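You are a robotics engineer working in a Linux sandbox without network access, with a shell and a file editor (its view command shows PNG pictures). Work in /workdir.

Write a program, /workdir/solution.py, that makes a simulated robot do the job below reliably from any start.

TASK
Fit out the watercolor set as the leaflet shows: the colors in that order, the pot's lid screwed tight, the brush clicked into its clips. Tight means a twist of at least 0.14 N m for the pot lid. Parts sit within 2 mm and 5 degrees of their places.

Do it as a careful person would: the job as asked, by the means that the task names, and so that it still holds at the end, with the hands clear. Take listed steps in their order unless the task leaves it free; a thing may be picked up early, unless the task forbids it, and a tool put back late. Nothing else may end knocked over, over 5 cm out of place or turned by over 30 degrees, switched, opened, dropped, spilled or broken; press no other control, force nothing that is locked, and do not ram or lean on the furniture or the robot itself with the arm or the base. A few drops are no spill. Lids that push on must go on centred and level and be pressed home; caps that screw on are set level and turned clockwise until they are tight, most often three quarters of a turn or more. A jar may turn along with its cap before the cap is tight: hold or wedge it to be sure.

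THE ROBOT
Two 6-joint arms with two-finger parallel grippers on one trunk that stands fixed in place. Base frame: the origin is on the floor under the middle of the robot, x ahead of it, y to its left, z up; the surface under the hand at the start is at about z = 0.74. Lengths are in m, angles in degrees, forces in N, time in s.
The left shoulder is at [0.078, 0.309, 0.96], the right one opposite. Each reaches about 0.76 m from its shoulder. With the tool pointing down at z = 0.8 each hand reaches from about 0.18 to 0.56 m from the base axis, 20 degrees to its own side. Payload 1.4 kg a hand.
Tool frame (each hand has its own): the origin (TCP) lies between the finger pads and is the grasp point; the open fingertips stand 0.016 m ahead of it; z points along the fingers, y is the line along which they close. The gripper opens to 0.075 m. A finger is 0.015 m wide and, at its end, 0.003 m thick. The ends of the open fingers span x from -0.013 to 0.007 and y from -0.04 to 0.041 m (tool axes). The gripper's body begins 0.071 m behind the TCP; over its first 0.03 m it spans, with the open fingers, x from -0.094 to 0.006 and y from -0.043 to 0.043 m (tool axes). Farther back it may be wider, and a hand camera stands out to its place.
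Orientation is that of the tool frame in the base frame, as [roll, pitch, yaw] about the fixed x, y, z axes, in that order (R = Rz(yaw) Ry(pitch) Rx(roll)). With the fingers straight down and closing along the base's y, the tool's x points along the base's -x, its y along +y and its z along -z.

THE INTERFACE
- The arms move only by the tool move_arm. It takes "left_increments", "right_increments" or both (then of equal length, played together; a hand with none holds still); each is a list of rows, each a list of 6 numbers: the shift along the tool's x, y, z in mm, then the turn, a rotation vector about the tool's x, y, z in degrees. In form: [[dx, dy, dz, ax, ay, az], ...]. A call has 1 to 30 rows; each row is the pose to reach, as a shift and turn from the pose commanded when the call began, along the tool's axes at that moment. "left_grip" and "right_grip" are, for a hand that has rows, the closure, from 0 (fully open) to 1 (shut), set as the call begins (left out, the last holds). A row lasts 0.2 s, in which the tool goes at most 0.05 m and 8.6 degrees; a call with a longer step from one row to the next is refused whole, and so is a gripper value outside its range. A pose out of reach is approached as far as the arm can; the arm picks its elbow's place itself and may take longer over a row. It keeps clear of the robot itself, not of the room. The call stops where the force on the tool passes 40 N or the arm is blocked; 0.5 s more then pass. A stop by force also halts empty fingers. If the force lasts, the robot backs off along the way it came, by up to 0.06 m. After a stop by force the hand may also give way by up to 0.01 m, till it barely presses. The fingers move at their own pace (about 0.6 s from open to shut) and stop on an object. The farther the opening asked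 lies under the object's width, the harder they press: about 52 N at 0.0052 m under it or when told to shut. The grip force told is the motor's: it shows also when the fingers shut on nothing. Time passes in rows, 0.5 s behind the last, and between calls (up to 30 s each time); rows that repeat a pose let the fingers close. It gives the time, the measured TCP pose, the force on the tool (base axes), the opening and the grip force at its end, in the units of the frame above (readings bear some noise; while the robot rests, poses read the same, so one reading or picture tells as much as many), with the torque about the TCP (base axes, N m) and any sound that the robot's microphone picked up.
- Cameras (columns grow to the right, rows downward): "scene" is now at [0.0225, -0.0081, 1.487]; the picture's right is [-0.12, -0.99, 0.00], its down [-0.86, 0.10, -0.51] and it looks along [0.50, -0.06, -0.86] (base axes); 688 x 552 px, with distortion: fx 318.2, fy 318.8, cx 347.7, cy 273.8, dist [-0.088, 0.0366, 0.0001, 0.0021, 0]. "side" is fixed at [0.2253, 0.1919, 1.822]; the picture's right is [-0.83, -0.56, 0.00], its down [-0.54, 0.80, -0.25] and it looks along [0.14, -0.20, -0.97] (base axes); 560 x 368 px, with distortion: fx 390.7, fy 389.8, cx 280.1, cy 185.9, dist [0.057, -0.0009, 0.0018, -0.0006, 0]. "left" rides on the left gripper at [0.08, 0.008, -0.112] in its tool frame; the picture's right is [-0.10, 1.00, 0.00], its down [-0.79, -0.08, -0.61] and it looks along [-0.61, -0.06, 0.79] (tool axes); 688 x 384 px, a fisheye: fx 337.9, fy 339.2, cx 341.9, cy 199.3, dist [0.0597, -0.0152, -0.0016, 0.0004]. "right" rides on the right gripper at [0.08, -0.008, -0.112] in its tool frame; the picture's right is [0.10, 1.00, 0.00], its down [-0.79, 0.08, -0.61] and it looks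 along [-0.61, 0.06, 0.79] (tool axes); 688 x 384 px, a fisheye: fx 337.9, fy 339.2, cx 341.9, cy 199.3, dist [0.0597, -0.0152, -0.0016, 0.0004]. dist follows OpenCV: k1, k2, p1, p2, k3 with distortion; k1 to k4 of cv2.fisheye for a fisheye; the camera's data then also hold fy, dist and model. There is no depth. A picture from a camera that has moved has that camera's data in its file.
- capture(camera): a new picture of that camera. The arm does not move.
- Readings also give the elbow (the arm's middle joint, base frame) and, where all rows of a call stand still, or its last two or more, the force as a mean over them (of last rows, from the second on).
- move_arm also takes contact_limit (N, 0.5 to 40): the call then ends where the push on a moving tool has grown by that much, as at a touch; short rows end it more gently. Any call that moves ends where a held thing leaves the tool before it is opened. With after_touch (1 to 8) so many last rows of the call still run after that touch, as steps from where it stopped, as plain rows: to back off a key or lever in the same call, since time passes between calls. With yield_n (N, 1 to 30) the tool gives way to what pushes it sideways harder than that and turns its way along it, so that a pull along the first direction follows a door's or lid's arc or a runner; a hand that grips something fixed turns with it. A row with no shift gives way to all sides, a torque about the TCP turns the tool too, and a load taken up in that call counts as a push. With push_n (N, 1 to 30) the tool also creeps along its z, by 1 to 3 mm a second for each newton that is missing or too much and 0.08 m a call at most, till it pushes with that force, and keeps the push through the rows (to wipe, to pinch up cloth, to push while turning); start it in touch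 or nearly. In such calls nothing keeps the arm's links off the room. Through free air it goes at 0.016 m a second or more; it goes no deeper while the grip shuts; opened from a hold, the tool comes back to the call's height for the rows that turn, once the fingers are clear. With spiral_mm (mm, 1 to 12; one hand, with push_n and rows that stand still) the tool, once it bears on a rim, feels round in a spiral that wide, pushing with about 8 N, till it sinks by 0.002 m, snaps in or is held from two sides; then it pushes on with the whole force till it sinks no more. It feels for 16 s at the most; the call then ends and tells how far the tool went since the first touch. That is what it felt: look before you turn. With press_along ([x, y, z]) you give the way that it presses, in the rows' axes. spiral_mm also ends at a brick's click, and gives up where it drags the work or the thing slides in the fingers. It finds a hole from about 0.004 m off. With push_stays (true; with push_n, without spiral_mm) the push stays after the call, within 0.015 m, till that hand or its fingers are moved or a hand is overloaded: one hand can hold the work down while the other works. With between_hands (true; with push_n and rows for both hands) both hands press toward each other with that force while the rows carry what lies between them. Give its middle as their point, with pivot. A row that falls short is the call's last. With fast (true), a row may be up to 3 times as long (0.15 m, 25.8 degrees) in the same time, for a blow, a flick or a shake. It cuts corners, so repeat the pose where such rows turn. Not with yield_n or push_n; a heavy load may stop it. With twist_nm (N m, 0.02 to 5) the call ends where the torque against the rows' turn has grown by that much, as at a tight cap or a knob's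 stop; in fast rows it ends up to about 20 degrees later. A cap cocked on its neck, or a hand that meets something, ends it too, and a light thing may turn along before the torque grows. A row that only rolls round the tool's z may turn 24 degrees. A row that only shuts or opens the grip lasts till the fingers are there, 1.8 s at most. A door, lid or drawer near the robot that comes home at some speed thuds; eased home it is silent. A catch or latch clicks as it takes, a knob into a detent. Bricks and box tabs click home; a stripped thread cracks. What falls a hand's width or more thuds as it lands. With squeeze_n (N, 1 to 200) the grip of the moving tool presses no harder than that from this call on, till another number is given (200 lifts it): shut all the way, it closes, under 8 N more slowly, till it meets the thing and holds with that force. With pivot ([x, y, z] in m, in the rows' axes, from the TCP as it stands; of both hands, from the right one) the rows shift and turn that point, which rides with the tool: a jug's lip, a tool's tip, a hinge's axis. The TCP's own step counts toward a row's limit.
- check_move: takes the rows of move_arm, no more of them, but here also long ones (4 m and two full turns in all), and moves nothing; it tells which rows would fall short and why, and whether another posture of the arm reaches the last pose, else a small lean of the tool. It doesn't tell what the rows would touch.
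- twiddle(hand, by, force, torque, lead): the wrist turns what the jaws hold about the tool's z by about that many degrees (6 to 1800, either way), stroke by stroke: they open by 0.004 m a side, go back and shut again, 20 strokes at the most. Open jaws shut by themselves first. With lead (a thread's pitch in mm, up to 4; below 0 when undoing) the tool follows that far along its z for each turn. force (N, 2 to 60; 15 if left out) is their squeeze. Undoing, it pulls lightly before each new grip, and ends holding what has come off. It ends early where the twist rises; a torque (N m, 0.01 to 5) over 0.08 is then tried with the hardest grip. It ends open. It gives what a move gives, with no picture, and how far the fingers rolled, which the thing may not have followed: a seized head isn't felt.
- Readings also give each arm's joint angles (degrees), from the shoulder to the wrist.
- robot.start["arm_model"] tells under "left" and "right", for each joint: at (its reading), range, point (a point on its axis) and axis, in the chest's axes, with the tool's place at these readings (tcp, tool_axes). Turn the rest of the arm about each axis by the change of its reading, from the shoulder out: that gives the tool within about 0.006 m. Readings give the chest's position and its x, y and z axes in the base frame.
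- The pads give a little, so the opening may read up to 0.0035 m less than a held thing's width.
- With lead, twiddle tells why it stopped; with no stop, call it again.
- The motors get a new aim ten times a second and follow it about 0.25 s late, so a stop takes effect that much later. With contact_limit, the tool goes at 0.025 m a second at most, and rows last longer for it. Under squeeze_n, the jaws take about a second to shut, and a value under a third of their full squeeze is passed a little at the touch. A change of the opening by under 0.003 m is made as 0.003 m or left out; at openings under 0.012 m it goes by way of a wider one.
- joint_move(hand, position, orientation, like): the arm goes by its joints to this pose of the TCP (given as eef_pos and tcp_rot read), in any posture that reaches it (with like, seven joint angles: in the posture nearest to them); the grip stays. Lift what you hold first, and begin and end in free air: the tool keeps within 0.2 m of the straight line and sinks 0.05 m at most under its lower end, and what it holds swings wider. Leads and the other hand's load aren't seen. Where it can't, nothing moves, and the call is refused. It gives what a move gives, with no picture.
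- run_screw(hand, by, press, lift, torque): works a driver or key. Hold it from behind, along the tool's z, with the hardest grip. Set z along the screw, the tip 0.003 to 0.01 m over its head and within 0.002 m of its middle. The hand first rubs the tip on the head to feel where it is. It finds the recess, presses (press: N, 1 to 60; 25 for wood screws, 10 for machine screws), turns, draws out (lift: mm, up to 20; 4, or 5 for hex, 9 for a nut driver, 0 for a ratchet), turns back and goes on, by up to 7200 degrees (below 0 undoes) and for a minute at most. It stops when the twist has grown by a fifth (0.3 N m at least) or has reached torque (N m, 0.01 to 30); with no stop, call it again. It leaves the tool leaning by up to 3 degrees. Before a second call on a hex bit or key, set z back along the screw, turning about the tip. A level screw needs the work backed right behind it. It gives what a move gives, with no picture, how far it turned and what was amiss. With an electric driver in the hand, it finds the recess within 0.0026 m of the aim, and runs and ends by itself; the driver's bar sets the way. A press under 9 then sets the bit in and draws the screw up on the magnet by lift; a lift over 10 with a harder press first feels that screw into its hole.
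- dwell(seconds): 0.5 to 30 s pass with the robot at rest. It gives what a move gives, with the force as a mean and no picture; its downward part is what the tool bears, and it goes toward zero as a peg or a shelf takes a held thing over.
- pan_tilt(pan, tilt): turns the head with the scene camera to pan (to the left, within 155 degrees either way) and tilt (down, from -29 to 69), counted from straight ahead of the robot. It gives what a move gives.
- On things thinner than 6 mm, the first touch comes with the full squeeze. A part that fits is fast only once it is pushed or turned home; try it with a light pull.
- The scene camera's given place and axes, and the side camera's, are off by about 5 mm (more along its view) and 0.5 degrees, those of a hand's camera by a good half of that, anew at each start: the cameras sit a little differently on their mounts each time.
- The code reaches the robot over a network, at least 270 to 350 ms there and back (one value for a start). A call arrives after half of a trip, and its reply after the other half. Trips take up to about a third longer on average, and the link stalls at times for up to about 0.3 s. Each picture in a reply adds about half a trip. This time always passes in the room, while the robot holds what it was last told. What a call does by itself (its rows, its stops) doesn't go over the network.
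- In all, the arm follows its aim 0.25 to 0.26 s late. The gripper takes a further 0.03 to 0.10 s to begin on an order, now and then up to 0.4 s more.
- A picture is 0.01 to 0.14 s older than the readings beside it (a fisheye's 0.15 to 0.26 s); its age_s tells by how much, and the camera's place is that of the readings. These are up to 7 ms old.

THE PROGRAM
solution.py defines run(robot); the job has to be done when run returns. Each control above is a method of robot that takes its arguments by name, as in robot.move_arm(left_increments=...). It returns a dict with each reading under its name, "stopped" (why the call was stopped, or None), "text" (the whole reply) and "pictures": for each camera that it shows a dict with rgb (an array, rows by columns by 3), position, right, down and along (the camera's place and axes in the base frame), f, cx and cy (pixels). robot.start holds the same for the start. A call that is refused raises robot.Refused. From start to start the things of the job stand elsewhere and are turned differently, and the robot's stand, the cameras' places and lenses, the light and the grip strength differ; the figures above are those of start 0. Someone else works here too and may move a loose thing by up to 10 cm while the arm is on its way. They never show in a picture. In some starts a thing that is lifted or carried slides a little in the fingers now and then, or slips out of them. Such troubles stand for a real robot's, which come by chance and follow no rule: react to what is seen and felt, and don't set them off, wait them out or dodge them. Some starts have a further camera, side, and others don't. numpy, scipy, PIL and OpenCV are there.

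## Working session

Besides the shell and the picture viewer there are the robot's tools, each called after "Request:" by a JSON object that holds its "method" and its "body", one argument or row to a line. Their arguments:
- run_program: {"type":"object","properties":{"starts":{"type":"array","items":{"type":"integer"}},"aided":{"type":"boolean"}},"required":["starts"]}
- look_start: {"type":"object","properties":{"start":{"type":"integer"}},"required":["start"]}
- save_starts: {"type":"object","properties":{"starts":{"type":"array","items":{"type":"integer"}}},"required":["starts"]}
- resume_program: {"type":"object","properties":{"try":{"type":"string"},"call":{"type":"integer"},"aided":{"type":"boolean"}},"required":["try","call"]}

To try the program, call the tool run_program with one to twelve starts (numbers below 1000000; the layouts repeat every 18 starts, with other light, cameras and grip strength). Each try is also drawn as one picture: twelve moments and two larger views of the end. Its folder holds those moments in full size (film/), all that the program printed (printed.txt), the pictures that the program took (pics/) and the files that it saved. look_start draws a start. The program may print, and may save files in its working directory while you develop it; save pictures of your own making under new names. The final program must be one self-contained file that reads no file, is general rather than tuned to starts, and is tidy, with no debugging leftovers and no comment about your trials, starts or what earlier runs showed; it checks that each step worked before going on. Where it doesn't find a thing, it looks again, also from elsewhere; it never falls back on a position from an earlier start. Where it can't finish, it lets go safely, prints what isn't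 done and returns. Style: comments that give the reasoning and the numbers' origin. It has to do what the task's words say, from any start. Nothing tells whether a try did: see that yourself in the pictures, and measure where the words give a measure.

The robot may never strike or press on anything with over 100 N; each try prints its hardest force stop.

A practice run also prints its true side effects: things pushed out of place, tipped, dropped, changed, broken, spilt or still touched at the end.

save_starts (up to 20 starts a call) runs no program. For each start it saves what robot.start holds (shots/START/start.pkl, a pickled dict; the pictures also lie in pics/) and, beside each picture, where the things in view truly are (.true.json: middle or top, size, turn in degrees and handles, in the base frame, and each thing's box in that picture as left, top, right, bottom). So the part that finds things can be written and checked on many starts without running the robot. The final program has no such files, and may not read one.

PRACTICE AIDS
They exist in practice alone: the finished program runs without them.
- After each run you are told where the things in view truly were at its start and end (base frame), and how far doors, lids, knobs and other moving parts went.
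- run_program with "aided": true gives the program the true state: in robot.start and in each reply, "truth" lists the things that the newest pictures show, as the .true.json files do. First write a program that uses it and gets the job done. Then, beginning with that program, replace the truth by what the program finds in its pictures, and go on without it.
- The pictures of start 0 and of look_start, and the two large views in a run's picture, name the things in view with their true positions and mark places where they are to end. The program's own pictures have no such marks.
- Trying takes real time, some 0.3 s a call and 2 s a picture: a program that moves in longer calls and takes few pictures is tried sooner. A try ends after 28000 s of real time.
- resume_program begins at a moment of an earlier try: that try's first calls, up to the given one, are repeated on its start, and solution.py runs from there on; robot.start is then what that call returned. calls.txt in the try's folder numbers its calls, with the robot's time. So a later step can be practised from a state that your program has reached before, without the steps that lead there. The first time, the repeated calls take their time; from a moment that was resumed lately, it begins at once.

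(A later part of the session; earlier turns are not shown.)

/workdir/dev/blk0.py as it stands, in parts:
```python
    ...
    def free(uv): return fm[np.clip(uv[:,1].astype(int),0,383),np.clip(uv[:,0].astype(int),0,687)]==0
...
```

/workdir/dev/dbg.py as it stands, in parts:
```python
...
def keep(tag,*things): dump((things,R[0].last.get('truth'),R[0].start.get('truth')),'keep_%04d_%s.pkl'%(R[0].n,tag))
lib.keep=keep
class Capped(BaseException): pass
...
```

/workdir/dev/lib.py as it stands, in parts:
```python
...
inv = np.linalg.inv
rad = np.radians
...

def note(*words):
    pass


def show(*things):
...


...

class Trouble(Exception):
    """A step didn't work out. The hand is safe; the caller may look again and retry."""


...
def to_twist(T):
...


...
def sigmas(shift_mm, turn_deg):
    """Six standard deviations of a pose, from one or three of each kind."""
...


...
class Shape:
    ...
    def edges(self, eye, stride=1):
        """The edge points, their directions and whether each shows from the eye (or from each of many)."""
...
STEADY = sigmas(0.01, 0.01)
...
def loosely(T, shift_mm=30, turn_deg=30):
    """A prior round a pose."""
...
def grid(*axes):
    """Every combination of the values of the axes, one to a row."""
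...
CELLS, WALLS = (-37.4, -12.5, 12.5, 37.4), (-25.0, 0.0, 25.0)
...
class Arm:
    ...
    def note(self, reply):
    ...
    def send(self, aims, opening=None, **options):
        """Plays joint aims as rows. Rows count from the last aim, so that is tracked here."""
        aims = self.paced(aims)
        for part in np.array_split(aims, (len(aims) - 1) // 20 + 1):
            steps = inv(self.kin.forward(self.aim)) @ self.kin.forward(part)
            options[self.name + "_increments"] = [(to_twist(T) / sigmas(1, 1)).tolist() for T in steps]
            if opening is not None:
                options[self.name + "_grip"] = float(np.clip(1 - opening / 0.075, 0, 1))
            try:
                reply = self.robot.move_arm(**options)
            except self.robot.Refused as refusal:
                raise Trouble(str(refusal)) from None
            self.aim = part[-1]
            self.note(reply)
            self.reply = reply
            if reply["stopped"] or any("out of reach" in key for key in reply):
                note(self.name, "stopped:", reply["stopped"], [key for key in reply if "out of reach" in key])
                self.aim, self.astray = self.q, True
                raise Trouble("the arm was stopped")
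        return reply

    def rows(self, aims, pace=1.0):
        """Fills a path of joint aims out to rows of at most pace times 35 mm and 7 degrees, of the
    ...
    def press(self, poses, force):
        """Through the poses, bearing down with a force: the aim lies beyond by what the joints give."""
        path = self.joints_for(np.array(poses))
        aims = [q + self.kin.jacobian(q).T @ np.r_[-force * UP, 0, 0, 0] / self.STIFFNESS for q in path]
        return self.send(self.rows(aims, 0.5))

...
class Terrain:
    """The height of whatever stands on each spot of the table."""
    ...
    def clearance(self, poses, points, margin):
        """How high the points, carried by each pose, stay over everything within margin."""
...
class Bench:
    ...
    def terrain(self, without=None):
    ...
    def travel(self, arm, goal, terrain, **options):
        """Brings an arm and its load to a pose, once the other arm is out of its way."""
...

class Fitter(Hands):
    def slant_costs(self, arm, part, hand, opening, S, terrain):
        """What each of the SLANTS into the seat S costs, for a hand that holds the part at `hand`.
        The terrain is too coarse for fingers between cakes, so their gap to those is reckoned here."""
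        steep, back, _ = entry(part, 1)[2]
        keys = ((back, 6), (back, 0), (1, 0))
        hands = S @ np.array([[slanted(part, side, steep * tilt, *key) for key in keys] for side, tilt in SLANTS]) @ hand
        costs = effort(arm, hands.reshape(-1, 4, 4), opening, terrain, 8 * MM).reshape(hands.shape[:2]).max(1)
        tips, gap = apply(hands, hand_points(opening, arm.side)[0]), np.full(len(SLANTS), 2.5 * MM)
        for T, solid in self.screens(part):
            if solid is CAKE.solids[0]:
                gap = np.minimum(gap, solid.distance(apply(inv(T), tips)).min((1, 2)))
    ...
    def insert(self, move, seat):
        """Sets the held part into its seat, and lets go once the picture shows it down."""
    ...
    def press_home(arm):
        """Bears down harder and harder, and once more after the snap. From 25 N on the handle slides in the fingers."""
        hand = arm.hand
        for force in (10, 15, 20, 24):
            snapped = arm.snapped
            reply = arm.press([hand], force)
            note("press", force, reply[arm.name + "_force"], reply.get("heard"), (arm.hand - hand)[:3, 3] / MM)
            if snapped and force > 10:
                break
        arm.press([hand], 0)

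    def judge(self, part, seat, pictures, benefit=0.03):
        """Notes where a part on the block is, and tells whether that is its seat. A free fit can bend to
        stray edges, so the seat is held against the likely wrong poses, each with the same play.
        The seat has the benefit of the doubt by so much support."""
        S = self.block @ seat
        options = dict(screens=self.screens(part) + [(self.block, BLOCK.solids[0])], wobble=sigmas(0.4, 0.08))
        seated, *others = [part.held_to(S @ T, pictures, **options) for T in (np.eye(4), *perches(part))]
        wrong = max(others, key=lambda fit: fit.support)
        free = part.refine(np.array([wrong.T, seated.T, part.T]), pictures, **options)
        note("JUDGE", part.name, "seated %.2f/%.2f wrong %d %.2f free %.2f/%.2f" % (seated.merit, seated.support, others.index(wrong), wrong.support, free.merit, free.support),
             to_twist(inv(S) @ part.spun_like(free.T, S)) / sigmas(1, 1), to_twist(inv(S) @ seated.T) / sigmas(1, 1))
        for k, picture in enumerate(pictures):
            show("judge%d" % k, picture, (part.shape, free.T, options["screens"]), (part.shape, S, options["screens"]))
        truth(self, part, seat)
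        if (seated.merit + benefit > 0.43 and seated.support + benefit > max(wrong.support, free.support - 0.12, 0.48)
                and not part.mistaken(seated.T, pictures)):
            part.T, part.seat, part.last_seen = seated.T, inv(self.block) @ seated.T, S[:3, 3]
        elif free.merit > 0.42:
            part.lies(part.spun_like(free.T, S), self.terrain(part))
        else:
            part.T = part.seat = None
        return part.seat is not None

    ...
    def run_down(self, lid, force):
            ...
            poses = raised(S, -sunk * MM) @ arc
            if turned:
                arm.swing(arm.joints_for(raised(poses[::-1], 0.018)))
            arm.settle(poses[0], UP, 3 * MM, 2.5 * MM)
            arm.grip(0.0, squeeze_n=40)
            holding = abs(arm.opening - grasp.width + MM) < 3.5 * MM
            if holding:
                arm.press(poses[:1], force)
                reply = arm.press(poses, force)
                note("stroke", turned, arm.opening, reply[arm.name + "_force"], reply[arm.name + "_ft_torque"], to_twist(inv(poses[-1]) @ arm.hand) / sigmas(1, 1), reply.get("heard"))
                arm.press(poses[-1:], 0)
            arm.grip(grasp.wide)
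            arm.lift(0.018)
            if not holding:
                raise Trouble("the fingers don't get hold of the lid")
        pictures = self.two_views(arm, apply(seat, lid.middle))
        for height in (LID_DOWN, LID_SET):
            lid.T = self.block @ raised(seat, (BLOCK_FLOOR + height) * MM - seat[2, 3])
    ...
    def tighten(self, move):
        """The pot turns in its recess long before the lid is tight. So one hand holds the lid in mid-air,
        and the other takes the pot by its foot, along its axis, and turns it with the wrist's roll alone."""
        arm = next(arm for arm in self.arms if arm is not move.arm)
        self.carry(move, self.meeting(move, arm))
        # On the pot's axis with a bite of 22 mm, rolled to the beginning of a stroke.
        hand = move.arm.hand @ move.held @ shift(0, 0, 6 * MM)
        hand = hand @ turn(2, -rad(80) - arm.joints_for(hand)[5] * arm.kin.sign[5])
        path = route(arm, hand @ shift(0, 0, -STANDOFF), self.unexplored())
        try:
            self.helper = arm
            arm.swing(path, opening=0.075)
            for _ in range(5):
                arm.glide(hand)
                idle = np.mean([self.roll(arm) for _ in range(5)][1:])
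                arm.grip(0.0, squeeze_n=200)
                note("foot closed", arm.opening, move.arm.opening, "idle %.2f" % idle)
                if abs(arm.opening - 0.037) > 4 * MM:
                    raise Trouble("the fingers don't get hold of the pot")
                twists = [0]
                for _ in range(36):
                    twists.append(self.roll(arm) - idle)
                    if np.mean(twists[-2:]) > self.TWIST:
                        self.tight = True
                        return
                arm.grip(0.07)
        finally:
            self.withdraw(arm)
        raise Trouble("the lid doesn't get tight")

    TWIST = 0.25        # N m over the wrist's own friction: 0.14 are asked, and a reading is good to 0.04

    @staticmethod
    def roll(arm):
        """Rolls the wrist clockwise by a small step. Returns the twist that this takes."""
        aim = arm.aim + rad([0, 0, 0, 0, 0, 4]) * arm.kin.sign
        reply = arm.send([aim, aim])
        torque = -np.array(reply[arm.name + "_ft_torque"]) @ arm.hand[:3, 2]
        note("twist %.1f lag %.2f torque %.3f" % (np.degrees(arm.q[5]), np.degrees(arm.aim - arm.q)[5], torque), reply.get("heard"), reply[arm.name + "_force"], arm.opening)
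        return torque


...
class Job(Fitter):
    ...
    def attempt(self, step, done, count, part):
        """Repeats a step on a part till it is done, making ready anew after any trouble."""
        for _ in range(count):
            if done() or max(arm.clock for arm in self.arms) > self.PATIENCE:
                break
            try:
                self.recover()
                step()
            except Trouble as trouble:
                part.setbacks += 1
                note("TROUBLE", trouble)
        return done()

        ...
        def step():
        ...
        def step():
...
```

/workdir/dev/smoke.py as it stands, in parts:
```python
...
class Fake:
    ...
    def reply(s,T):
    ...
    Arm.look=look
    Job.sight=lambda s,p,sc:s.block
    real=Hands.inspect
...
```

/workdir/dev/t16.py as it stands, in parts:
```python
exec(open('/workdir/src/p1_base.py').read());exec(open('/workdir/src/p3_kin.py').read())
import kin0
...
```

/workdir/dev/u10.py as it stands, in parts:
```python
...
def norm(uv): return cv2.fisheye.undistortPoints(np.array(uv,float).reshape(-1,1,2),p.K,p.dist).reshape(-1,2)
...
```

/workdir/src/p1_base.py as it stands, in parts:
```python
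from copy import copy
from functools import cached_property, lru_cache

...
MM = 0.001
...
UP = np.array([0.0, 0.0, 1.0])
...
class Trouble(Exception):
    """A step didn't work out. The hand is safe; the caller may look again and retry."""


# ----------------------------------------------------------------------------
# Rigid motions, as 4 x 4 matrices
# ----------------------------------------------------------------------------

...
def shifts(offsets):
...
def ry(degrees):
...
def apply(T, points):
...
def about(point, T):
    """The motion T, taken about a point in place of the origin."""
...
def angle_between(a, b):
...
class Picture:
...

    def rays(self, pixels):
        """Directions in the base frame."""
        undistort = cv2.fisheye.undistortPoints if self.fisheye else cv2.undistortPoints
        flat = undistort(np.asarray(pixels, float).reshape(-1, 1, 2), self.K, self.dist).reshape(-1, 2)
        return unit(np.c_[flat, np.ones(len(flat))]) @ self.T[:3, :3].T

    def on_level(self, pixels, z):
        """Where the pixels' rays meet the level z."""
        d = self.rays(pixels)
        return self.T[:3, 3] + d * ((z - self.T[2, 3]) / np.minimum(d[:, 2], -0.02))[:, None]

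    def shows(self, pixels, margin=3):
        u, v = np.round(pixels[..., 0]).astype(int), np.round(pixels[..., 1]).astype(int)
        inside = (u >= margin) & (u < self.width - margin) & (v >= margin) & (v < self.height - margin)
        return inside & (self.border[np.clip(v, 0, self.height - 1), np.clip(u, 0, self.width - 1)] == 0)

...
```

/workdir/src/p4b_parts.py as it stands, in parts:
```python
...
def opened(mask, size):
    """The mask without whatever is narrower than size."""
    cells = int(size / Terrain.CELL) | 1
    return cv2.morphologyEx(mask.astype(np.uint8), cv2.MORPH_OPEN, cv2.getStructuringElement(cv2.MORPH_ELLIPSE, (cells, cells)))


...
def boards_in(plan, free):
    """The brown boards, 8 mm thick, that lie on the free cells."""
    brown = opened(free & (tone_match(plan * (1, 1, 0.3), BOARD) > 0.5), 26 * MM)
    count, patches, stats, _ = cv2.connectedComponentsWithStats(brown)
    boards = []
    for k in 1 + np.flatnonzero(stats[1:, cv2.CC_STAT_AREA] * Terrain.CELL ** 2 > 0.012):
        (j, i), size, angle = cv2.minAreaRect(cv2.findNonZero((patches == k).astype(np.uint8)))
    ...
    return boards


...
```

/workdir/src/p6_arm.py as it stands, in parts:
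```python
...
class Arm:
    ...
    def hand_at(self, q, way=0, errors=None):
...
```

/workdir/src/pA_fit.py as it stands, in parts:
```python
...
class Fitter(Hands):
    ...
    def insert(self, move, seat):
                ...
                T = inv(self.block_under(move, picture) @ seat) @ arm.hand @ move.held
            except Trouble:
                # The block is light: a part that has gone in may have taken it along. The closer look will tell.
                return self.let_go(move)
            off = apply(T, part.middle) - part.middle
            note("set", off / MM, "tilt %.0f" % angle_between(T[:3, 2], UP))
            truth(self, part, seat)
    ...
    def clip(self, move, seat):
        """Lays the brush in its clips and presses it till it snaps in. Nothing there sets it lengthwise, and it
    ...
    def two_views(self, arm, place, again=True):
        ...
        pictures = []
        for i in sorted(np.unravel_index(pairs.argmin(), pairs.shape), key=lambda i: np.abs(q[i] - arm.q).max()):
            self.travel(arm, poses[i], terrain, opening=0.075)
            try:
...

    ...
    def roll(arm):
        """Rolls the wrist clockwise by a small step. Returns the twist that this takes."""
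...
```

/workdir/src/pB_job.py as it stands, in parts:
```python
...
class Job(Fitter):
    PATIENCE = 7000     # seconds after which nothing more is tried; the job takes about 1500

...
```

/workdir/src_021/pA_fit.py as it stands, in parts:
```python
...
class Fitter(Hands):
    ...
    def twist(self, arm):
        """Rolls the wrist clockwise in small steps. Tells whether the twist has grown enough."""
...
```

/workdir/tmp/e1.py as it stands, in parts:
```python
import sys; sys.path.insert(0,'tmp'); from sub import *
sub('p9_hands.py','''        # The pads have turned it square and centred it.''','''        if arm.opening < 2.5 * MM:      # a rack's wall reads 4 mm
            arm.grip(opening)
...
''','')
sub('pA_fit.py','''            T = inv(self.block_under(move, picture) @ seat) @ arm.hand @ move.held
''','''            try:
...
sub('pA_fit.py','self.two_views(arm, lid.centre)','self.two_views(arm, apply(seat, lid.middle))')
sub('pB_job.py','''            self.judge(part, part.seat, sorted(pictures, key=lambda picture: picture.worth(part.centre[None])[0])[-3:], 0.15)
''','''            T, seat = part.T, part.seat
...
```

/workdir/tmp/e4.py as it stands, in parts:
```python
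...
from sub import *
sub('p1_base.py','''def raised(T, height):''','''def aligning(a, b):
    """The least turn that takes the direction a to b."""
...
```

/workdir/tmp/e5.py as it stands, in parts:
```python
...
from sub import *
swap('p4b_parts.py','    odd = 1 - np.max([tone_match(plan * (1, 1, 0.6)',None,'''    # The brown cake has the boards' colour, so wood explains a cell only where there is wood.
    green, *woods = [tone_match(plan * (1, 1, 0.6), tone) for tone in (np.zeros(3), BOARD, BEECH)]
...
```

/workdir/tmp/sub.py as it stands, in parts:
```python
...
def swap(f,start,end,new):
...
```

```bash
cd /workdir && cat > tmp/e2.py <<'EOF'
import sys,re; sys.path.insert(0,'tmp'); from sub import *
swap('p1_base.py','def note(*words):','class Trouble','')
sub('p6_arm.py','            self.reply = reply\n','            self.reply = reply  # DEV\n')
sub('pA_fit.py','''            reply = arm.press([hand], force)
            note("press", force, reply[arm.name + "_force"], reply.get("heard"),''','''            arm.press([hand], force)
            note("press", force, arm.reply[arm.name + "_force"], arm.reply.get("heard"),''')
sub('pA_fit.py','''                reply = arm.press(poses, force)
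                note("stroke", turned, arm.opening, reply[arm.name + "_force"], reply[arm.name + "_ft_torque"], to_twist(inv(poses[-1]) @ arm.hand) / sigmas(1, 1), reply.get("heard"))''',
'''                arm.press(poses, force)
                note("stroke", turned, arm.opening, arm.reply[arm.name + "_force"], arm.reply[arm.name + "_ft_torque"], to_twist(inv(poses[-1]) @ arm.hand) / sigmas(1, 1))''')
sub('p6_arm.py','        return self.send(self.rows(aims, 0.5))','        self.send(self.rows(aims, 0.5))')
sub('pA_fit.py','''        for k, picture in enumerate(pictures):
            show("judge%d" % k, picture, (part.shape, free.T, options["screens"]), (part.shape, S, options["screens"]))
''','''        for k, picture in enumerate(pictures):  # DEV
            show("judge%d" % k, picture, (part.shape, free.T, options["screens"]), (part.shape, S, options["screens"]))
''')
sub('pA_fit.py','for _ in range(36):','for _ in range(48):')
sub('pA_fit.py','rad([0, 0, 0, 0, 0, 4])','rad([0, 0, 0, 0, 0, 3])')
sub('pA_fit.py','''    TWIST = 0.25        # N m over the wrist's own friction: 0.14 are asked, and a reading is good to 0.04

''','')
sub('pA_fit.py','class Fitter(Hands):\n','''class Fitter(Hands):
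    TWIST = 0.24        # N m over the wrist's own friction: 0.14 are asked, and a reading is good to 0.04

''')
sub('pA_fit.py','''"""Rolls the wrist clockwise by a small step. Returns the twist that this takes."""''',
'''"""Rolls the wrist clockwise by a step so small that the twist grows by 0.3 N m at the most, even
        against the thread's end. Returns the twist."""''')
sub('pB_job.py','''                part.setbacks += 1
                note("TROUBLE", trouble)''','''                part.setbacks += 1
                print("Setback:", trouble)
                note("TROUBLE", trouble)''')
sub('pB_job.py','''                        raise
                    note("TROUBLE", trouble)''','''                        raise
                    print("Setback:", trouble)
                    note("TROUBLE", trouble)''')
sub('pB_job.py','''            except Trouble as trouble:
                note("TROUBLE", trouble)
                continue''','''            except Trouble as trouble:
                print("Setback:", trouble)
                note("TROUBLE", trouble)
                continue''')
EOF
python tmp/e2.py
cat > build.py <<'EOF'
"""src/ -> dev/lib.py (with the development hooks) and final.py (without); 'x' also writes solution.py"""
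import glob,sys,ast
HOOKS=('note','show','truth','keep','mark')
s='\n\n\n'.join(open(p).read().strip('\n') for p in sorted(glob.glob('/workdir/src/p*.py')))+'\n'
open('/workdir/dev/lib.py','w').write(s+''.join('\n\ndef %s(*things):\n    pass\n'%h for h in HOOKS))
lines=s.split('\n'); drop={i for i,l in enumerate(lines) if l.endswith('# DEV')}
for n in ast.walk(ast.parse(s)):
    if isinstance(n,ast.Expr) and isinstance(n.value,ast.Call) and getattr(n.value.func,'id',None) in HOOKS:
        drop|=set(range(n.lineno-1,n.end_lineno))
final='\n'.join(l for i,l in enumerate(lines) if i not in drop); ast.parse(final)
open('/workdir/tmp/final.py','w').write(final)
if len(sys.argv)>1: open('/workdir/solution.py','w').write(final)
print(len(final.splitlines()),'lines')
EOF
cat > dev/lint.py <<'EOF'
import ast,re,collections
s=open('/workdir/tmp/final.py').read(); t=ast.parse(s)
words=collections.Counter(re.findall(r'[A-Za-z_]\w*',re.sub(r'#.*|"""[\s\S]*?"""','',s)))
print('named once:',[w for n in ast.walk(t) for w in ([n.name] if isinstance(n,(ast.FunctionDef,ast.ClassDef)) else [n.id] if isinstance(n,ast.Name) and isinstance(n.ctx,ast.Store) else [n.attr] if isinstance(n,ast.Attribute) and isinstance(n.ctx,ast.Store) else [n.asname or n.name] if isinstance(n,ast.alias) else []) if words[w]==1])
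loads=collections.Counter(n.attr for n in ast.walk(t) if isinstance(n,ast.Attribute) and isinstance(n.ctx,ast.Load))
print('attributes never read:',{n.attr for n in ast.walk(t) if isinstance(n,ast.Attribute) and isinstance(n.ctx,ast.Store) and not loads[n.attr]})
for f in ast.walk(t):
    if isinstance(f,ast.FunctionDef):
        L={n.id for n in ast.walk(f) if isinstance(n,ast.Name) and isinstance(n.ctx,ast.Load)}
        S={n.id for n in ast.walk(f) if isinstance(n,ast.Name) and isinstance(n.ctx,ast.Store)}|{a.arg for a in f.args.args}|{n.name for n in ast.walk(f) if isinstance(n,ast.ExceptHandler) and n.name}
        u=S-L-{'_','self'}
        if u: print('unused in',f.name,u)
print('long:',[(i+1,len(l)) for i,l in enumerate(s.split('\n')) if len(l)>125])
EOF
python build.py && python dev/lint.py; cat src/p5_kin.py src/p7_terrain.py
```

```text
2596 lines
named once: ['on_level']
attributes never read: set()
unused in boards_in {'count'}
unused in first_transfer {'costs'}
long: [(882, 128), (999, 128), (1344, 128), (1539, 126), (2076, 126), (2239, 129), (2294, 127), (2326, 128)]
# ----------------------------------------------------------------------------
# Kinematics: a turning base, three parallel hinges, a wrist yaw and a roll
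# ----------------------------------------------------------------------------

class Kinematics:
    """The arm as its motors reckon it. Angles are radians; arrays of poses or angles are fine."""

    MIDDLE = rad([0, 0, 90, 0, 90, 0])      # upper arm upright, forearm and tool straight ahead

    def __init__(self, model, chest):
        moving = [0, 1, 3, 4, 5, 6]         # the third joint of the readings is a dummy
        at = rad(np.array(model["at"])[moving])
        # Toward the stretched elbow (14 degrees) the joints' friction alone reads as the 40 N that stop
        # a move. So the elbow's end is put at 32 degrees, which costs 6 mm of reach.
        low, high = np.array(model["range"])[moving].T
        self.low = rad(np.maximum(low, [-95, -60, 32, -88, 12, -118]))
        self.high = rad(np.minimum(high, [95, 118, 168, 88, 168, 118]))
        points, axes = np.array(model["point"])[moving] + chest, unit(np.array(model["axis"])[moving])
        # Carry the joints to the middle posture, where the links' measures can be read off.
        T = np.eye(4)
        for i in range(6):
            point, axis = points[i].copy(), axes[i].copy()
            points[i], axes[i] = apply(T, point), T[:3, :3] @ axis
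            T = T @ about(point, from_twist(np.r_[0, 0, 0, axis * (self.MIDDLE[i] - at[i])]))
        tcp = apply(T, np.array(model["tcp"]) + chest)
        self.sign = np.sign([axes[0, 2], axes[1, 1], axes[2, 1], axes[3, 1], axes[4, 2], axes[5, 0]])
        self.foot = np.array([points[0, 0], points[1:5, 1].mean(), points[1, 2]])
        self.shoulder = points[1, 0] - points[0, 0]
        self.upper = points[2, 2] - points[1, 2]
        self.fore = (points[3] - points[2]) * [1, 0, 1]
        self.wrist = points[4, 0] - points[3, 0]
        self.tool = shift(tcp[0] - points[4, 0], 0, tcp[2] - points[5, 2]) @ ry(90)

    def frames(self, q):
        """The frames of the six joints, then of the tool."""
        a = np.moveaxis((np.asarray(q) - self.MIDDLE) * self.sign, -1, 0)
        links = (self.foot, (self.shoulder, 0, 0), (0, 0, self.upper), self.fore, (self.wrist, 0, 0), (0, 0, 0))
        T, out = np.eye(4), []
        for link, axis, angle in zip(links, (2, 1, 1, 1, 2, 0), a):
            T = T @ shift(link) @ turn(axis, angle)
            out.append(T)
        return out + [T @ self.tool]

    def forward(self, q):
        return self.frames(q)[-1]

    def jacobian(self, q):
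        F = self.frames(q)
        axes = np.array([T[:3, axis] for T, axis in zip(F, (2, 1, 1, 1, 2, 0))]) * self.sign[:, None]
        levers = F[-1][:3, 3] - np.array([T[:3, 3] for T in F[:6]])
        return np.vstack([np.cross(axes, levers).T, axes.T])

    def inverse(self, T):
        """Joint angles with the elbow up; NaN where the pose is out of reach."""
        W = T @ inv(self.tool)
        w = W[..., :3, 3] - self.foot
        base = np.arctan2(w[..., 1], w[..., 0])
        R = turn(2, -base) @ W
        pitch = np.arctan2(-R[..., 2, 0], R[..., 0, 0])
        yaw = np.arcsin(np.clip(R[..., 1, 0], -1, 1))
        R = turn(2, -yaw) @ turn(1, -pitch) @ R
        roll = np.arctan2(R[..., 2, 1], R[..., 1, 1])
        x = np.hypot(w[..., 0], w[..., 1]) - self.shoulder - self.wrist * np.cos(pitch)
        z = w[..., 2] + self.wrist * np.sin(pitch)
        fore, crank = np.linalg.norm(self.fore), np.arctan2(self.fore[0], self.fore[2])
        cosine = (x * x + z * z - self.upper ** 2 - fore ** 2) / (2 * self.upper * fore)
        bend = np.arccos(np.where(np.abs(cosine) <= 1, cosine, np.nan))
        lift = np.arctan2(x, z) - np.arctan2(fore * np.sin(bend), self.upper + fore * np.cos(bend))
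        elbow = bend - crank
        return np.stack([base, lift, elbow, pitch - lift - elbow, yaw, roll], -1) * self.sign + self.MIDDLE

    def room(self, q):
        """Degrees to the nearest end of a joint."""
        return np.nan_to_num(np.degrees(np.minimum(q - self.low, self.high - q).min(-1)), nan=-99.0)
# ----------------------------------------------------------------------------
# What is in the way
# ----------------------------------------------------------------------------

TALLEST = 0.06      # the pot on a board, and 6 mm to spare


def hand_points(opening, side):
    """Points on the fingertips, and points on the rest of the gripper and its camera."""
    tips, body = [], []
    for z in (15.85, 13, 10, 6, 2, -3, -9, -16, -25, -37, -50, -62):
        back, thickness = (np.interp(-z, -FINGER[:, 0], FINGER[:, k]) for k in (1, 2))
        half = opening / MM / 2 + np.array([0, thickness])
        across = np.linspace(back, 7, 5 if z > -20 else 7)
        (tips if z > -20 else body).append(grid(across, np.r_[half, -half], [z]))
    body.append(grid(np.linspace(-94, 6, 7), np.linspace(-56, 56, 8), [-71, -101]))
    body.append(grid([-80, -44, -8], [-36, 0, 36], [-135, -170]))
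    body.append(np.array([88, 8 * side, -122]) + apply(ry(-37.7), grid(*[[-14, 0, 14]] * 3)))
    body.append(grid([20, 40, 60], [0], [-125]))
    return np.vstack(tips) * MM, np.vstack(body) * MM


def least(measure, poses, points):
    """For each pose, the least that a measure comes to at the points it carries. In batches, to spare memory."""
    return np.concatenate([measure(apply(batch, points)).min(-1) for batch in np.array_split(poses, len(poses) // 300 + 1)])


class Terrain:
    """The height of whatever stands on each spot of the table."""

    CELL = 2 * MM
    XS, YS = np.arange(0.0, 1.0, CELL), np.arange(-0.8, 0.8, CELL)

    def __init__(self, heights=None):
        self.heights = np.full((len(self.XS), len(self.YS)), TABLE, np.float32) if heights is None else heights.copy()
        self.grown = {}

    def cells(self, points):
        return (points[..., :2] - (self.XS[0], self.YS[0])) / self.CELL

    def add(self, T, solids):
        for solid in solids:
            corners = apply(T, solid.corners)
            mask = np.zeros(self.heights.shape, np.uint8)
            cv2.fillConvexPoly(mask, cv2.convexHull(np.round(self.cells(corners)[:, ::-1] * 8).astype(np.int32)), 1, shift=3)
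            self.heights[mask > 0] = np.maximum(self.heights[mask > 0], corners[:, 2].max())
        self.grown = {}
        return self

    def grown_by(self, margin):
        """The greatest height within margin of each cell."""
        size = 2 * int(round(margin / self.CELL)) + 1
        if size not in self.grown:
            self.grown[size] = cv2.dilate(self.heights, cv2.getStructuringElement(cv2.MORPH_ELLIPSE, (size, size)))
        return self.grown[size]

    def under(self, points, margin):
        i, j = np.moveaxis(np.round(self.cells(np.nan_to_num(points))).astype(int), -1, 0)
        return self.grown_by(margin)[np.clip(i, 0, len(self.XS) - 1), np.clip(j, 0, len(self.YS) - 1)]

    def clearance(self, poses, points, margin):
        """How high the points, carried by each pose, stay over everything within margin."""
        return least(lambda placed: placed[..., 2] - self.under(placed, margin), poses, points)


def furnishings(picture):
    """The leaflet, the wall and the shirts: large patches in the head's picture that are neither green
    nor wood. Seen from above and the front, each such patch covers the thing's foot."""
    terrain = Terrain()
    spots = grid(Terrain.XS, Terrain.YS, [TABLE])
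    plan = tones(sample(picture.smooth, picture.project(spots))).reshape(len(Terrain.XS), -1, 3)
    plan = plan - np.median(plan[plan[..., 0] < np.percentile(plan[..., 0], 10)], 0)
    yellow = (plan[..., 0] > 0.15) & (plan[..., 1] > 0.5)
    green = opened(plan[..., 0] < 0.07, 0.03)
    _, patches, stats, _ = cv2.connectedComponentsWithStats(green * (plan[..., 2] > -0.9))
    large = np.isin(patches, 1 + np.flatnonzero(stats[1:, cv2.CC_STAT_AREA] > 0.1 * stats[1:, cv2.CC_STAT_AREA].max()))
    top = cv2.fillConvexPoly(np.zeros_like(green), cv2.convexHull(cv2.findNonZero(large.astype(np.uint8))), 1)
    pale = (plan[..., 0] > 0.08) & (plan[..., 1] < 0.02) & (Terrain.XS[:, None] > 0.55) & (top > 0)
    for mask, width, height in ((yellow, 0.06, 0.07), (pale, 0.13, 0.35)):
        thick = cv2.morphologyEx(mask.astype(np.uint8), cv2.MORPH_OPEN, np.ones((3, 3), np.uint8))
        outlines, _ = cv2.findContours(thick, cv2.RETR_EXTERNAL, cv2.CHAIN_APPROX_SIMPLE)
        filled = cv2.drawContours(np.zeros_like(thick), outlines, -1, 1, -1)
        filled = cv2.morphologyEx(filled, cv2.MORPH_CLOSE, np.ones((9, 9), np.uint8))
        # A rack that lies before the leaflet is as pale, but much narrower.
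        large = Terrain(np.float32(opened(filled, width))).grown_by(width / 8) * opened(filled, 0.06)
        terrain.heights[large > 0] = TABLE + height
    return terrain


def clear_of_robot(poses, points):
    """How far the points stay from the robot's own platform, mast and shoulders."""
    def gap(placed):
        x, y, z = np.moveaxis(placed, -1, 0)
        return np.min([np.maximum(x - 0.17, z - 0.86), np.hypot(x, y) - 0.09, np.hypot(x - 0.06, np.abs(y) - 0.3) - 0.07], 0)

    return least(gap, poses, points)


def rise(arm, T, height):
    """Joint angles that lift the hand from T by a height, or by as much of it as the arm can.
    Where it is at the end of a joint, it draws in toward its foot or away from it as it rises."""
    inward = unit((arm.kin.foot - T[:3, 3]) * (1, 1, 0))
    share = np.linspace(0, 1, 5)[:, None]
    for part, draw in grid((1, 0.6, 0.3), (0, 0.3, -0.3, 0.7, -0.7)):
        q = arm.joints_for(shifts(part * height * (share * UP + draw * share ** 2 * inward)) @ T)
        if arm.kin.room(q).min() > min(0, arm.kin.room(q[0]) - 1):
            return q
    return q[:1]


def route(arm, goal, terrain, load=None, height=15 * MM):
    """A path of joint angles from where the arm is to a pose, lifted as far as it takes to keep
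    the hand and its load that height over everything on the way."""
    if arm.kin.room(arm.joints_for(goal)) < -4:
        raise Trouble("that is out of the %s arm's reach" % arm.name)
    points = np.vstack([*hand_points(arm.opening, arm.side), *([] if load is None else [load])])
    ends = np.array([arm.hand, goal])
    allowed = np.minimum(terrain.clearance(ends, points, 8 * MM) - MM, height)
    share, best = np.linspace(0, 1, 41)[:, None], (-np.inf, None)
    # Where lifting the ends isn't enough, the shoulder leans back in between.
    for lean, lift in grid((0, 8, 18), (0, 0.015, 0.03, 0.045, 0.06, 0.08, 0.11, 0.15)):
        up, down = (rise(arm, T, max(ends[:, 2, 3].min() + lift - T[2, 3], 0)) for T in ends)
        up[0] = arm.q
        across = up[-1] + share * (down[-1] - up[-1]) - np.sin(np.pi * share) * rad([0, lean, 0, 0, 0, 0])
        poses = arm.hand_at(across)
        placed = apply(poses, points)
        # Close to either end the hand may be as low as it is there.
        away = np.array([np.linalg.norm(placed - placed[end], axis=-1).max(-1) for end in (0, -1)])
        needed = np.minimum(height, (allowed[:, None] + np.maximum(away - 4 * MM, 0)).min(0))
        short = max((needed - terrain.clearance(poses, points, 8 * MM)).max(), 0)
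        # Things may have been moved since they were seen, so a long way leads over the tallest of them.
        far = np.linalg.norm((poses[:, None] - ends)[..., :2, 3], axis=-1).min(1) > 0.05
        low = max(TABLE + TALLEST - placed[far, :, 2].min(initial=1), 0)
        if short < 0.7 * height and clear_of_robot(poses, points).min() > -0.01 and arm.kin.room(across).min() > -7:
            best = max(best, (-short - 0.05 * low, np.vstack([up[1:], across[4:-1:4], down[::-1]])), key=lambda way: way[0])
        if best[0] == 0:
            break
    if best[1] is None:
        raise Trouble("the %s arm has no way there" % arm.name)
    return best[1]
```

```bash
cd /workdir && cat src/p7b_plan.py | sed '/^def snatching/,/^def pulls/{/^def pulls/!d}'; awk 'length>125{print FILENAME": "$0}' tmp/final.py
```

```text
# ----------------------------------------------------------------------------
# Choosing the arm, the grasp and the way
# ----------------------------------------------------------------------------

def approach(hand):
    """The way in which a hand comes to a part: from above, square to the line on which it closes."""
    return unit(UP - hand[..., :3, 1] * hand[..., 2, 1, None])


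def effort(arm, hands, opening, terrain, give=0.0):
    """How awkward each of many poses of the hand is, with these fingers; infinite if it can't be had.
    The fingertips may dip into the terrain by `give`."""
    cost = np.full(len(hands), np.inf)
    able = np.flatnonzero((hands[:, 2, 2] < -0.45) & (np.abs(hands[:, 2, 1]) < 0.65))
    room = np.min([arm.kin.room(arm.joints_for(shifts(approach(hands[able]) * height) @ hands[able]))
                   for height in (0, 0.04)], 0)
    able, room = able[room > 2], room[room > 2]
    hands = hands[able]
    tips, body = hand_points(opening, arm.side)
    lifted = raised(hands, give)
    free = (terrain.clearance(lifted, tips, 2 * MM) > 0.5 * MM) & (terrain.clearance(hands, body, 4 * MM) > 3 * MM)
    free &= clear_of_robot(hands, body) > 0.01
    cramped = (terrain.clearance(lifted, tips, 6 * MM) < 0.5 * MM) + 2.0 * (terrain.clearance(hands, body, 14 * MM) < 10 * MM)
    # The camera sees the fingertips' surroundings best from steeply above.
    grazing = angle_between(hands[:, :3, :3] @ (arm.lens[:3, 3] - (0, 0, 0.012)), UP)
    awkward = ((np.maximum(grazing - 30, 0) / 30) ** 2 + (angle_between(hands[:, :3, 2], -UP) / 45) ** 2
               + (hands[:, 2, 1] / 0.3) ** 2 + (np.maximum(15 - room, 0) / 8) ** 2 + cramped)
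    cost[able[free]] = awkward[free]
    return cost


def efforts(arms, part, grasps, poses, terrain, placing):
    """The effort for each arm, grasp, pose of the part and symmetry. On the block the fingertips come
    within 2 mm of the rims, which is less than a part's height is known to."""
    looks = (poses[:, None] @ part.symmetries).reshape(-1, 4, 4)
    give = 2 * MM if placing else 4 * MM * (terrain.under(apply(poses[0], part.middle), 0) > TABLE + 0.012)
    costs = [[effort(arm, looks @ grasp.hand, grasp.loose if placing else grasp.wide, terrain, give)
              for grasp in grasps] for arm in arms]
    return np.reshape(costs, (len(arms), len(grasps), len(poses), -1))


class Transfer:
    """An arm takes a part, which lies at `start` as the grasp sees it, and sets it down at `end`.
    `last` tells whether that is the goal; `held` is the part's pose in the hand's frame."""

    def __init__(self, part, arm, grasp, start, end, last, cost):
        self.part, self.arm, self.grasp, self.start, self.end = part, arm, grasp, start, end
        self.last, self.cost = last, cost
        self.held = inv(grasp.hand)


def first_transfer(arms, part, grasps, stops, goal, terrain, fitting=0):
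    """The first transfer on the cheapest way from where the part lies to the goal, with up to three of
    the stops on the way for a new grasp. None if there is no way. Fitting a part in wants an easy
    posture most, taking it less, and setting it down on the table least. `fitting` is what the way into
    the goal costs for each arm, grasp and symmetry."""
    starts, ends = np.concatenate([part.T[None], stops]), np.concatenate([stops, goal[None]])
    taking = 0.6 * efforts(arms, part, grasps, starts, terrain, False)
    placing = efforts(arms, part, grasps, ends, terrain, True)
    placing[:, :, -1] = np.maximum(placing[:, :, -1], fitting)
    placing += np.reshape([grasp.cost for grasp in grasps], (-1, 1, 1))
    placing[:, :, :-1] *= 0.3
    # Each setback shuffles the costs more, so that what has failed isn't tried over and over.
    chance = np.random.default_rng(part.setbacks)
    for costs in (taking, placing[:, :, -1:]):
        costs += part.setbacks * chance.random((len(arms), len(grasps), 1, 1))
    to_go = np.r_[np.full(len(stops), np.inf), 0]
    for _ in range(3):
        onward = (placing.min(-1) + to_go).min(-1)
        to_go[:-1] = 2.5 + part.stops + (taking[:, :, 1:].min(-1) + onward[..., None]).min((0, 1))
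    total = taking[:, :, :1].min(-1) + placing.min(-1) + to_go
    a, g, k = np.unravel_index(total.argmin(), total.shape)
    if np.isinf(total.min()):
        return None
    return Transfer(part, arms[a], grasps[g], part.T @ part.symmetries[taking[a, g, 0].argmin()],
                    ends[k] @ part.symmetries[placing[a, g, k].argmin()], k == len(stops), total.min())


def footprint(part):
    """Points that fill the part's bounding box, about 8 mm apart."""
    low, high = part.corners.min(0), part.corners.max(0)
    return grid(*[np.linspace(a, b, int((b - a) / (8 * MM)) + 2) for a, b in zip(low, high)])


def free_places(part, ways, terrain, top, count):
    """Up to count poses in which the part lies in one of the ways on a flat, free spot of the table or
    of a board, 15 mm from anything else and from any edge. Those near the table's middle go first."""
    ways = ways @ shift(-part.middle)
    ways = shifts(-apply(ways, part.corners)[..., 2].min(1)[:, None] * UP) @ ways
    spots = grid(np.arange(0.24, 0.62, 0.025), np.arange(-0.35, 0.36, 0.025), [0])
    poses = (shifts(spots)[:, None] @ ways).reshape(-1, 4, 4)
    upturned = Terrain(-terrain.heights * top)
    high = -least(lambda points: -terrain.under(points, 15 * MM), poses, footprint(part))
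    low = least(lambda points: -upturned.under(points, 15 * MM), poses, footprint(part))
    poses = (shifts(high[:, None] * UP) @ poses)[(high - low < MM) & (high < TABLE + 0.01)]
    far = np.linalg.norm(poses[:, :2, 3] - (0.38, 0), axis=1) + np.random.default_rng(0).uniform(0, 0.3, len(poses))
    return poses[np.argsort(far)[:count]]


PULL_SLACK = 0.015      # a drawn part falls this far short: the joints give and the fingertips have play


def hands_over(arm, spots, yaw, pitch, roll):
    """Poses of the hand, turned so from facing the spots, with the lowest fingertip's middle at each spot."""
    hands = hand_pose((0, 0, 0), heading(spots.mean(0) - arm.kin.foot) + yaw, pitch, roll)
    tips = apply(hands, hand_points(0, arm.side)[0])
    hands[:, :3, 3] = spots - tips[np.arange(len(hands)), tips[..., 2].argmin(1)]
    return hands


def pulls(arms, part, terrain, top):
    """The straight, free ways that bring a part where it can be grasped, or at least nearer to an arm, and
    what each costs. Within 0.6 m of an arm's foot, more nearness is no gain."""
    def remoteness(points):
        return np.maximum(np.min([np.linalg.norm((points - arm.kin.foot)[..., :2], axis=-1) for arm in arms], 0), 0.6)

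    bearing, length = grid(np.arange(0, 360, 7.5), (0.02, 0.035, 0.05, 0.07, 0.1, 0.14, 0.18, 0.23)).T
    ways = rz(bearing)[:, :3, 0] * length[:, None]
    edge, foot = Terrain(np.where(top, terrain.heights, 1)), apply(part.T, part.corners)[:, 2].min()
    high = [-least(lambda points: -edge.under(points, 4 * MM), shifts(share * ways) @ part.T, footprint(part))
            for share in np.linspace(0.15, 1, 7)]
    taking = efforts(arms, part, part.grasps, shifts(ways) @ part.T, terrain, False).min((0, 1, 3))
    gain = remoteness(part.centre) - remoteness(part.centre + ways)
    good = (np.max(high, 0) < foot + 4 * MM) & (np.isfinite(taking) | (gain > 6 * MM))
    return ways[good], (0.04 * length - gain + np.minimum(taking, 20) * 2 * MM)[good]


def drawing(arm, part, lever, ways, costs, terrain):
    """The cheapest of the pulls that an arm can make with its shut fingertips on the part, at a lever from its
    middle: the cost, the hand's pose and the way. Rolled on its side, the hand leans farther than for any grasp."""
    # The fingertips may slip off, so the hand must clear everything with them down on the table.
    spot = np.r_[(part.centre + lever)[:2], apply(part.T, part.corners)[:, 2].min() + 3 * MM]
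    hands = hands_over(arm, spot[None], *grid(np.arange(-30, 31, 10), np.arange(20, 69, 3), np.arange(-105, 106, 15)).T)
    tips, body = hand_points(0, arm.side)
    hands = hands[(arm.kin.room(arm.joints_for(hands)) > 0) & (terrain.clearance(hands, body, 4 * MM) > 3 * MM)]
    # Drawn off its middle the part turns, and all the more if it is pushed from behind.
    costs = costs + 0.2 * (np.linalg.norm(lever) - unit(ways) @ lever)
    for i in np.argsort(costs) if len(hands) else []:
        steps = shifts(np.linspace(0, 1, 6)[:, None] * (ways[i] + PULL_SLACK * unit(ways[i])))
        room = np.minimum(arm.kin.room(arm.joints_for(hands)), arm.kin.room(arm.joints_for(steps[-1] @ hands)))
        clear = np.min([terrain.clearance(step @ hands, body, 4 * MM) for step in steps], 0) - 3 * MM
        free = np.min([terrain.clearance(step @ hands, tips, 2 * MM) for step in steps], 0) > 0
        ease = np.minimum(room, clear / MM) * free
        if ease.max() > 0:
            return costs[i], hands[ease.argmax()], ways[i]
    return np.inf, None, None
tmp/final.py:                 poses = (hand @ shifts(np.c_[x, 0 * x, z])[:, None] @ about((0, 0, 0.012), ry(swings)) @ held).reshape(-1, 4, 4)
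tmp/final.py:     return cv2.morphologyEx(mask.astype(np.uint8), cv2.MORPH_OPEN, cv2.getStructuringElement(cv2.MORPH_ELLIPSE, (cells, cells)))
tmp/final.py:         q = least_squares(lambda q: to_twist(inv(goal) @ self.hand_at(q)) / sigmas(1, 1), np.clip(self.q, *ends), bounds=ends).x
tmp/final.py:     cramped = (terrain.clearance(lifted, tips, 6 * MM) < 0.5 * MM) + 2.0 * (terrain.clearance(hands, body, 14 * MM) < 10 * MM)
tmp/final.py:         pinched = min(apply(held, part.middle + grid(WALLS if rack else [0], [0], [0]) * MM), key=lambda point: abs(point[1]))
tmp/final.py:                 fit = part.fit(arm.hand @ move.held, [picture], loosely(S @ spin, (1.5, 1.5, 10), (1.5, 1.5, 30)), wobble=STEADY)
tmp/final.py:         costs = ((angle_between(sights, UP) - 40) / 15) ** 2 + np.linalg.norm(sights, axis=1) / 0.04 + np.abs(q - arm.q).max(1)
tmp/final.py:         costs = np.array([np.max([np.roll(costs, -k, 2) for k in range(sweep // 10 + 1)], 0) + 300 / sweep for sweep in sweeps])
```

```bash
cd /workdir && cat > tmp/e3.py <<'EOF'
import sys,re; sys.path.insert(0,'tmp'); from sub import *
sub('p1_base.py','from copy import copy\n','''"""Fits out the watercolor set as its leaflet shows: racks, warm cakes, cool cakes, pot, lid, dish, brush.

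The seats leave under a millimetre a side, while the fingers lie several millimetres and degrees from
where they are read. So everything is done relative to what the hand cameras show:

1. The head's camera finds the block. Each arm is calibrated against it and then looks its side of the
   table over. Parts are found by their colours and placed by fitting their edges.
2. A part is looked at once more just before it is taken, and again between the fingers. Where no single
   grasp suits both its place and its seat, it is set down and taken anew on the way.
3. It enters its seat tilted, corner first, so that the seat's own walls guide it. A close look from two
   sides then tells whether it is home; if not, it is taken and set again.
4. The lid is run down on the block and tightened between both hands, by the twist that the wrist feels.
   The brush is pressed till its clips are heard to snap.

Lengths are in metres unless marked as mm, and poses are 4 x 4 matrices in the robot's base frame.
"""

from copy import copy
''')
sub('p1_base.py','''may look again and retry."""
''','''may look again and retry."""


# A fit or a search that has nothing to work on ends in one of numpy's errors, and is retried likewise.
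SETBACKS = (Trouble, ValueError, IndexError)
''')
swap('p1_base.py','    def on_level(','    def shows(','')
s=open('src/p1_base.py').read()
if s.count('.rays(')==0 and not any('.rays(' in open('src/'+f).read() for f in __import__('os').listdir('src') if f.endswith('.py')):
    swap('p1_base.py','    def rays(','    def shows(','')
sub('p4b_parts.py','count, patches, stats, _ = cv2.connectedComponentsWithStats(brown)','_, patches, stats, _ = cv2.connectedComponentsWithStats(brown)')
sub('p4b_parts.py','''                poses = (hand @ shifts(np.c_[x, 0 * x, z])[:, None] @ about((0, 0, 0.012), ry(swings)) @ held).reshape(-1, 4, 4)
''','''                slips = shifts(np.c_[x, 0 * x, z])[:, None] @ about((0, 0, 0.012), ry(swings))
                poses = hand @ slips.reshape(-1, 4, 4) @ held
''')
sub('p4b_parts.py','''    cells = int(size / Terrain.CELL) | 1
    return cv2.morphologyEx(mask.astype(np.uint8), cv2.MORPH_OPEN, cv2.getStructuringElement(cv2.MORPH_ELLIPSE, (cells, cells)))''',
'''    disc = cv2.getStructuringElement(cv2.MORPH_ELLIPSE, (int(size / Terrain.CELL) | 1,) * 2)
    return cv2.morphologyEx(mask.astype(np.uint8), cv2.MORPH_OPEN, disc)''')
sub('p6_arm.py','''        q = least_squares(lambda q: to_twist(inv(goal) @ self.hand_at(q)) / sigmas(1, 1), np.clip(self.q, *ends), bounds=ends).x
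''','''        q = least_squares(lambda q: to_twist(inv(goal) @ self.hand_at(q)) / sigmas(1, 1),
                          np.clip(self.q, *ends), bounds=ends).x
''')
sub('p7b_plan.py','''    cramped = (terrain.clearance(lifted, tips, 6 * MM) < 0.5 * MM) + 2.0 * (terrain.clearance(hands, body, 14 * MM) < 10 * MM)
''','''    cramped = 2.0 * (terrain.clearance(hands, body, 14 * MM) < 10 * MM)
    cramped += terrain.clearance(lifted, tips, 6 * MM) < 0.5 * MM
''')
sub('p7b_plan.py','''    for costs in (taking, placing[:, :, -1:]):
        costs += part.setbacks * chance.random((len(arms), len(grasps), 1, 1))
''','''    taking += part.setbacks * chance.random((len(arms), len(grasps), 1, 1))
    placing[:, :, -1:] += part.setbacks * chance.random((len(arms), len(grasps), 1, 1))
''')
sub('p9_hands.py','''        pinched = min(apply(held, part.middle + grid(WALLS if rack else [0], [0], [0]) * MM), key=lambda point: abs(point[1]))
''','''        middles = apply(held, part.middle + grid(WALLS if rack else [0], [0], [0]) * MM)
        pinched = middles[np.abs(middles[:, 1]).argmin()]
''')
sub('pA_fit.py','''                fit = part.fit(arm.hand @ move.held, [picture], loosely(S @ spin, (1.5, 1.5, 10), (1.5, 1.5, 30)), wobble=STEADY)
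''','''                between_clips = loosely(S @ spin, (1.5, 1.5, 10), (1.5, 1.5, 30))
                fit = part.fit(arm.hand @ move.held, [picture], between_clips, wobble=STEADY)
''')
sub('pA_fit.py','''        costs = ((angle_between(sights, UP) - 40) / 15) ** 2 + np.linalg.norm(sights, axis=1) / 0.04 + np.abs(q - arm.q).max(1)
''','''        travel = np.abs(q - arm.q).max(1)
        costs = ((angle_between(sights, UP) - 40) / 15) ** 2 + np.linalg.norm(sights, axis=1) / 0.04 + travel
''')
sub('pA_fit.py','key=lambda i: np.abs(q[i] - arm.q).max()):\n            self.travel','key=lambda i: travel[i]):\n            self.travel')
sub('pA_fit.py','''        costs = np.array([np.max([np.roll(costs, -k, 2) for k in range(sweep // 10 + 1)], 0) + 300 / sweep for sweep in sweeps])
''','''        # A stroke costs what its worst posture does, and the shorter the strokes, the more it takes of them.
        costs = np.array([np.max([np.roll(costs, -k, 2) for k in range(sweep // 10 + 1)], 0) + 300 / sweep
                          for sweep in sweeps])
''')
sub('pB_job.py','''# seconds after which nothing more is tried; the job takes about 1500''','''# seconds after which nothing more is tried: some 500 for each part''')
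sub('pB_job.py','''            except Trouble as trouble:
                part.setbacks''','''            except SETBACKS as trouble:
                part.setbacks''')
sub('pB_job.py','''            except Trouble:
                continue


def run''','''            except SETBACKS as trouble:
                print("Setback:", trouble)


def run''')
sub('pB_job.py','''            except Trouble as trouble:
                print("Setback:", trouble)
                note("TROUBLE", trouble)
                continue''','''            except SETBACKS as trouble:
                print("Setback:", trouble)
                note("TROUBLE", trouble)
                continue''')
sub('pB_job.py','''    except Trouble as trouble:
        print("Stopped:", trouble)''','''    except SETBACKS as trouble:
        print("Stopped:", trouble)''')
EOF
python tmp/e3.py && python build.py x && python dev/lint.py && sed -i 's/Job.sight=lambda s,p,sc:s.block/Job.sight=lambda s,p,sc:s.block; lib.SETBACKS=Trouble/' dev/smoke.py && python dev/smoke.py runs/023_start0/ck_0493.pkl | tail -1; sed -i 's/^lib.keep=keep/lib.keep=keep; lib.SETBACKS=Trouble/' dev/dbg.py; grep -n "note(\|show(\|truth\|mark(\|keep(\|DEV" solution.py; sed -n '/^def run(/,$p' solution.py
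```

```text
2614 lines
named once: []
attributes never read: set()
long: []
[] 12.430253267288208
1178:        self.note(robot.start)
1188:    def note(self, reply):
1279:            self.note(reply)
1380:            self.note(self.robot.joint_move(hand=self.name, position=T[:3, 3].tolist(), orientation=angles.tolist()))
def run(robot):
    job = Job(robot)
    try:
        job.explore()
        for _ in range(3):
            job.fit_out()
            try:
                job.review()
            except SETBACKS as trouble:
                print("Setback:", trouble)
                continue
            if not job.undone():
                break
    except SETBACKS as trouble:
        print("Stopped:", trouble)
    finally:
        job.finish()
    print("Not done: " + "; ".join(job.undone()) if job.undone() else "The set is fitted out.")
```

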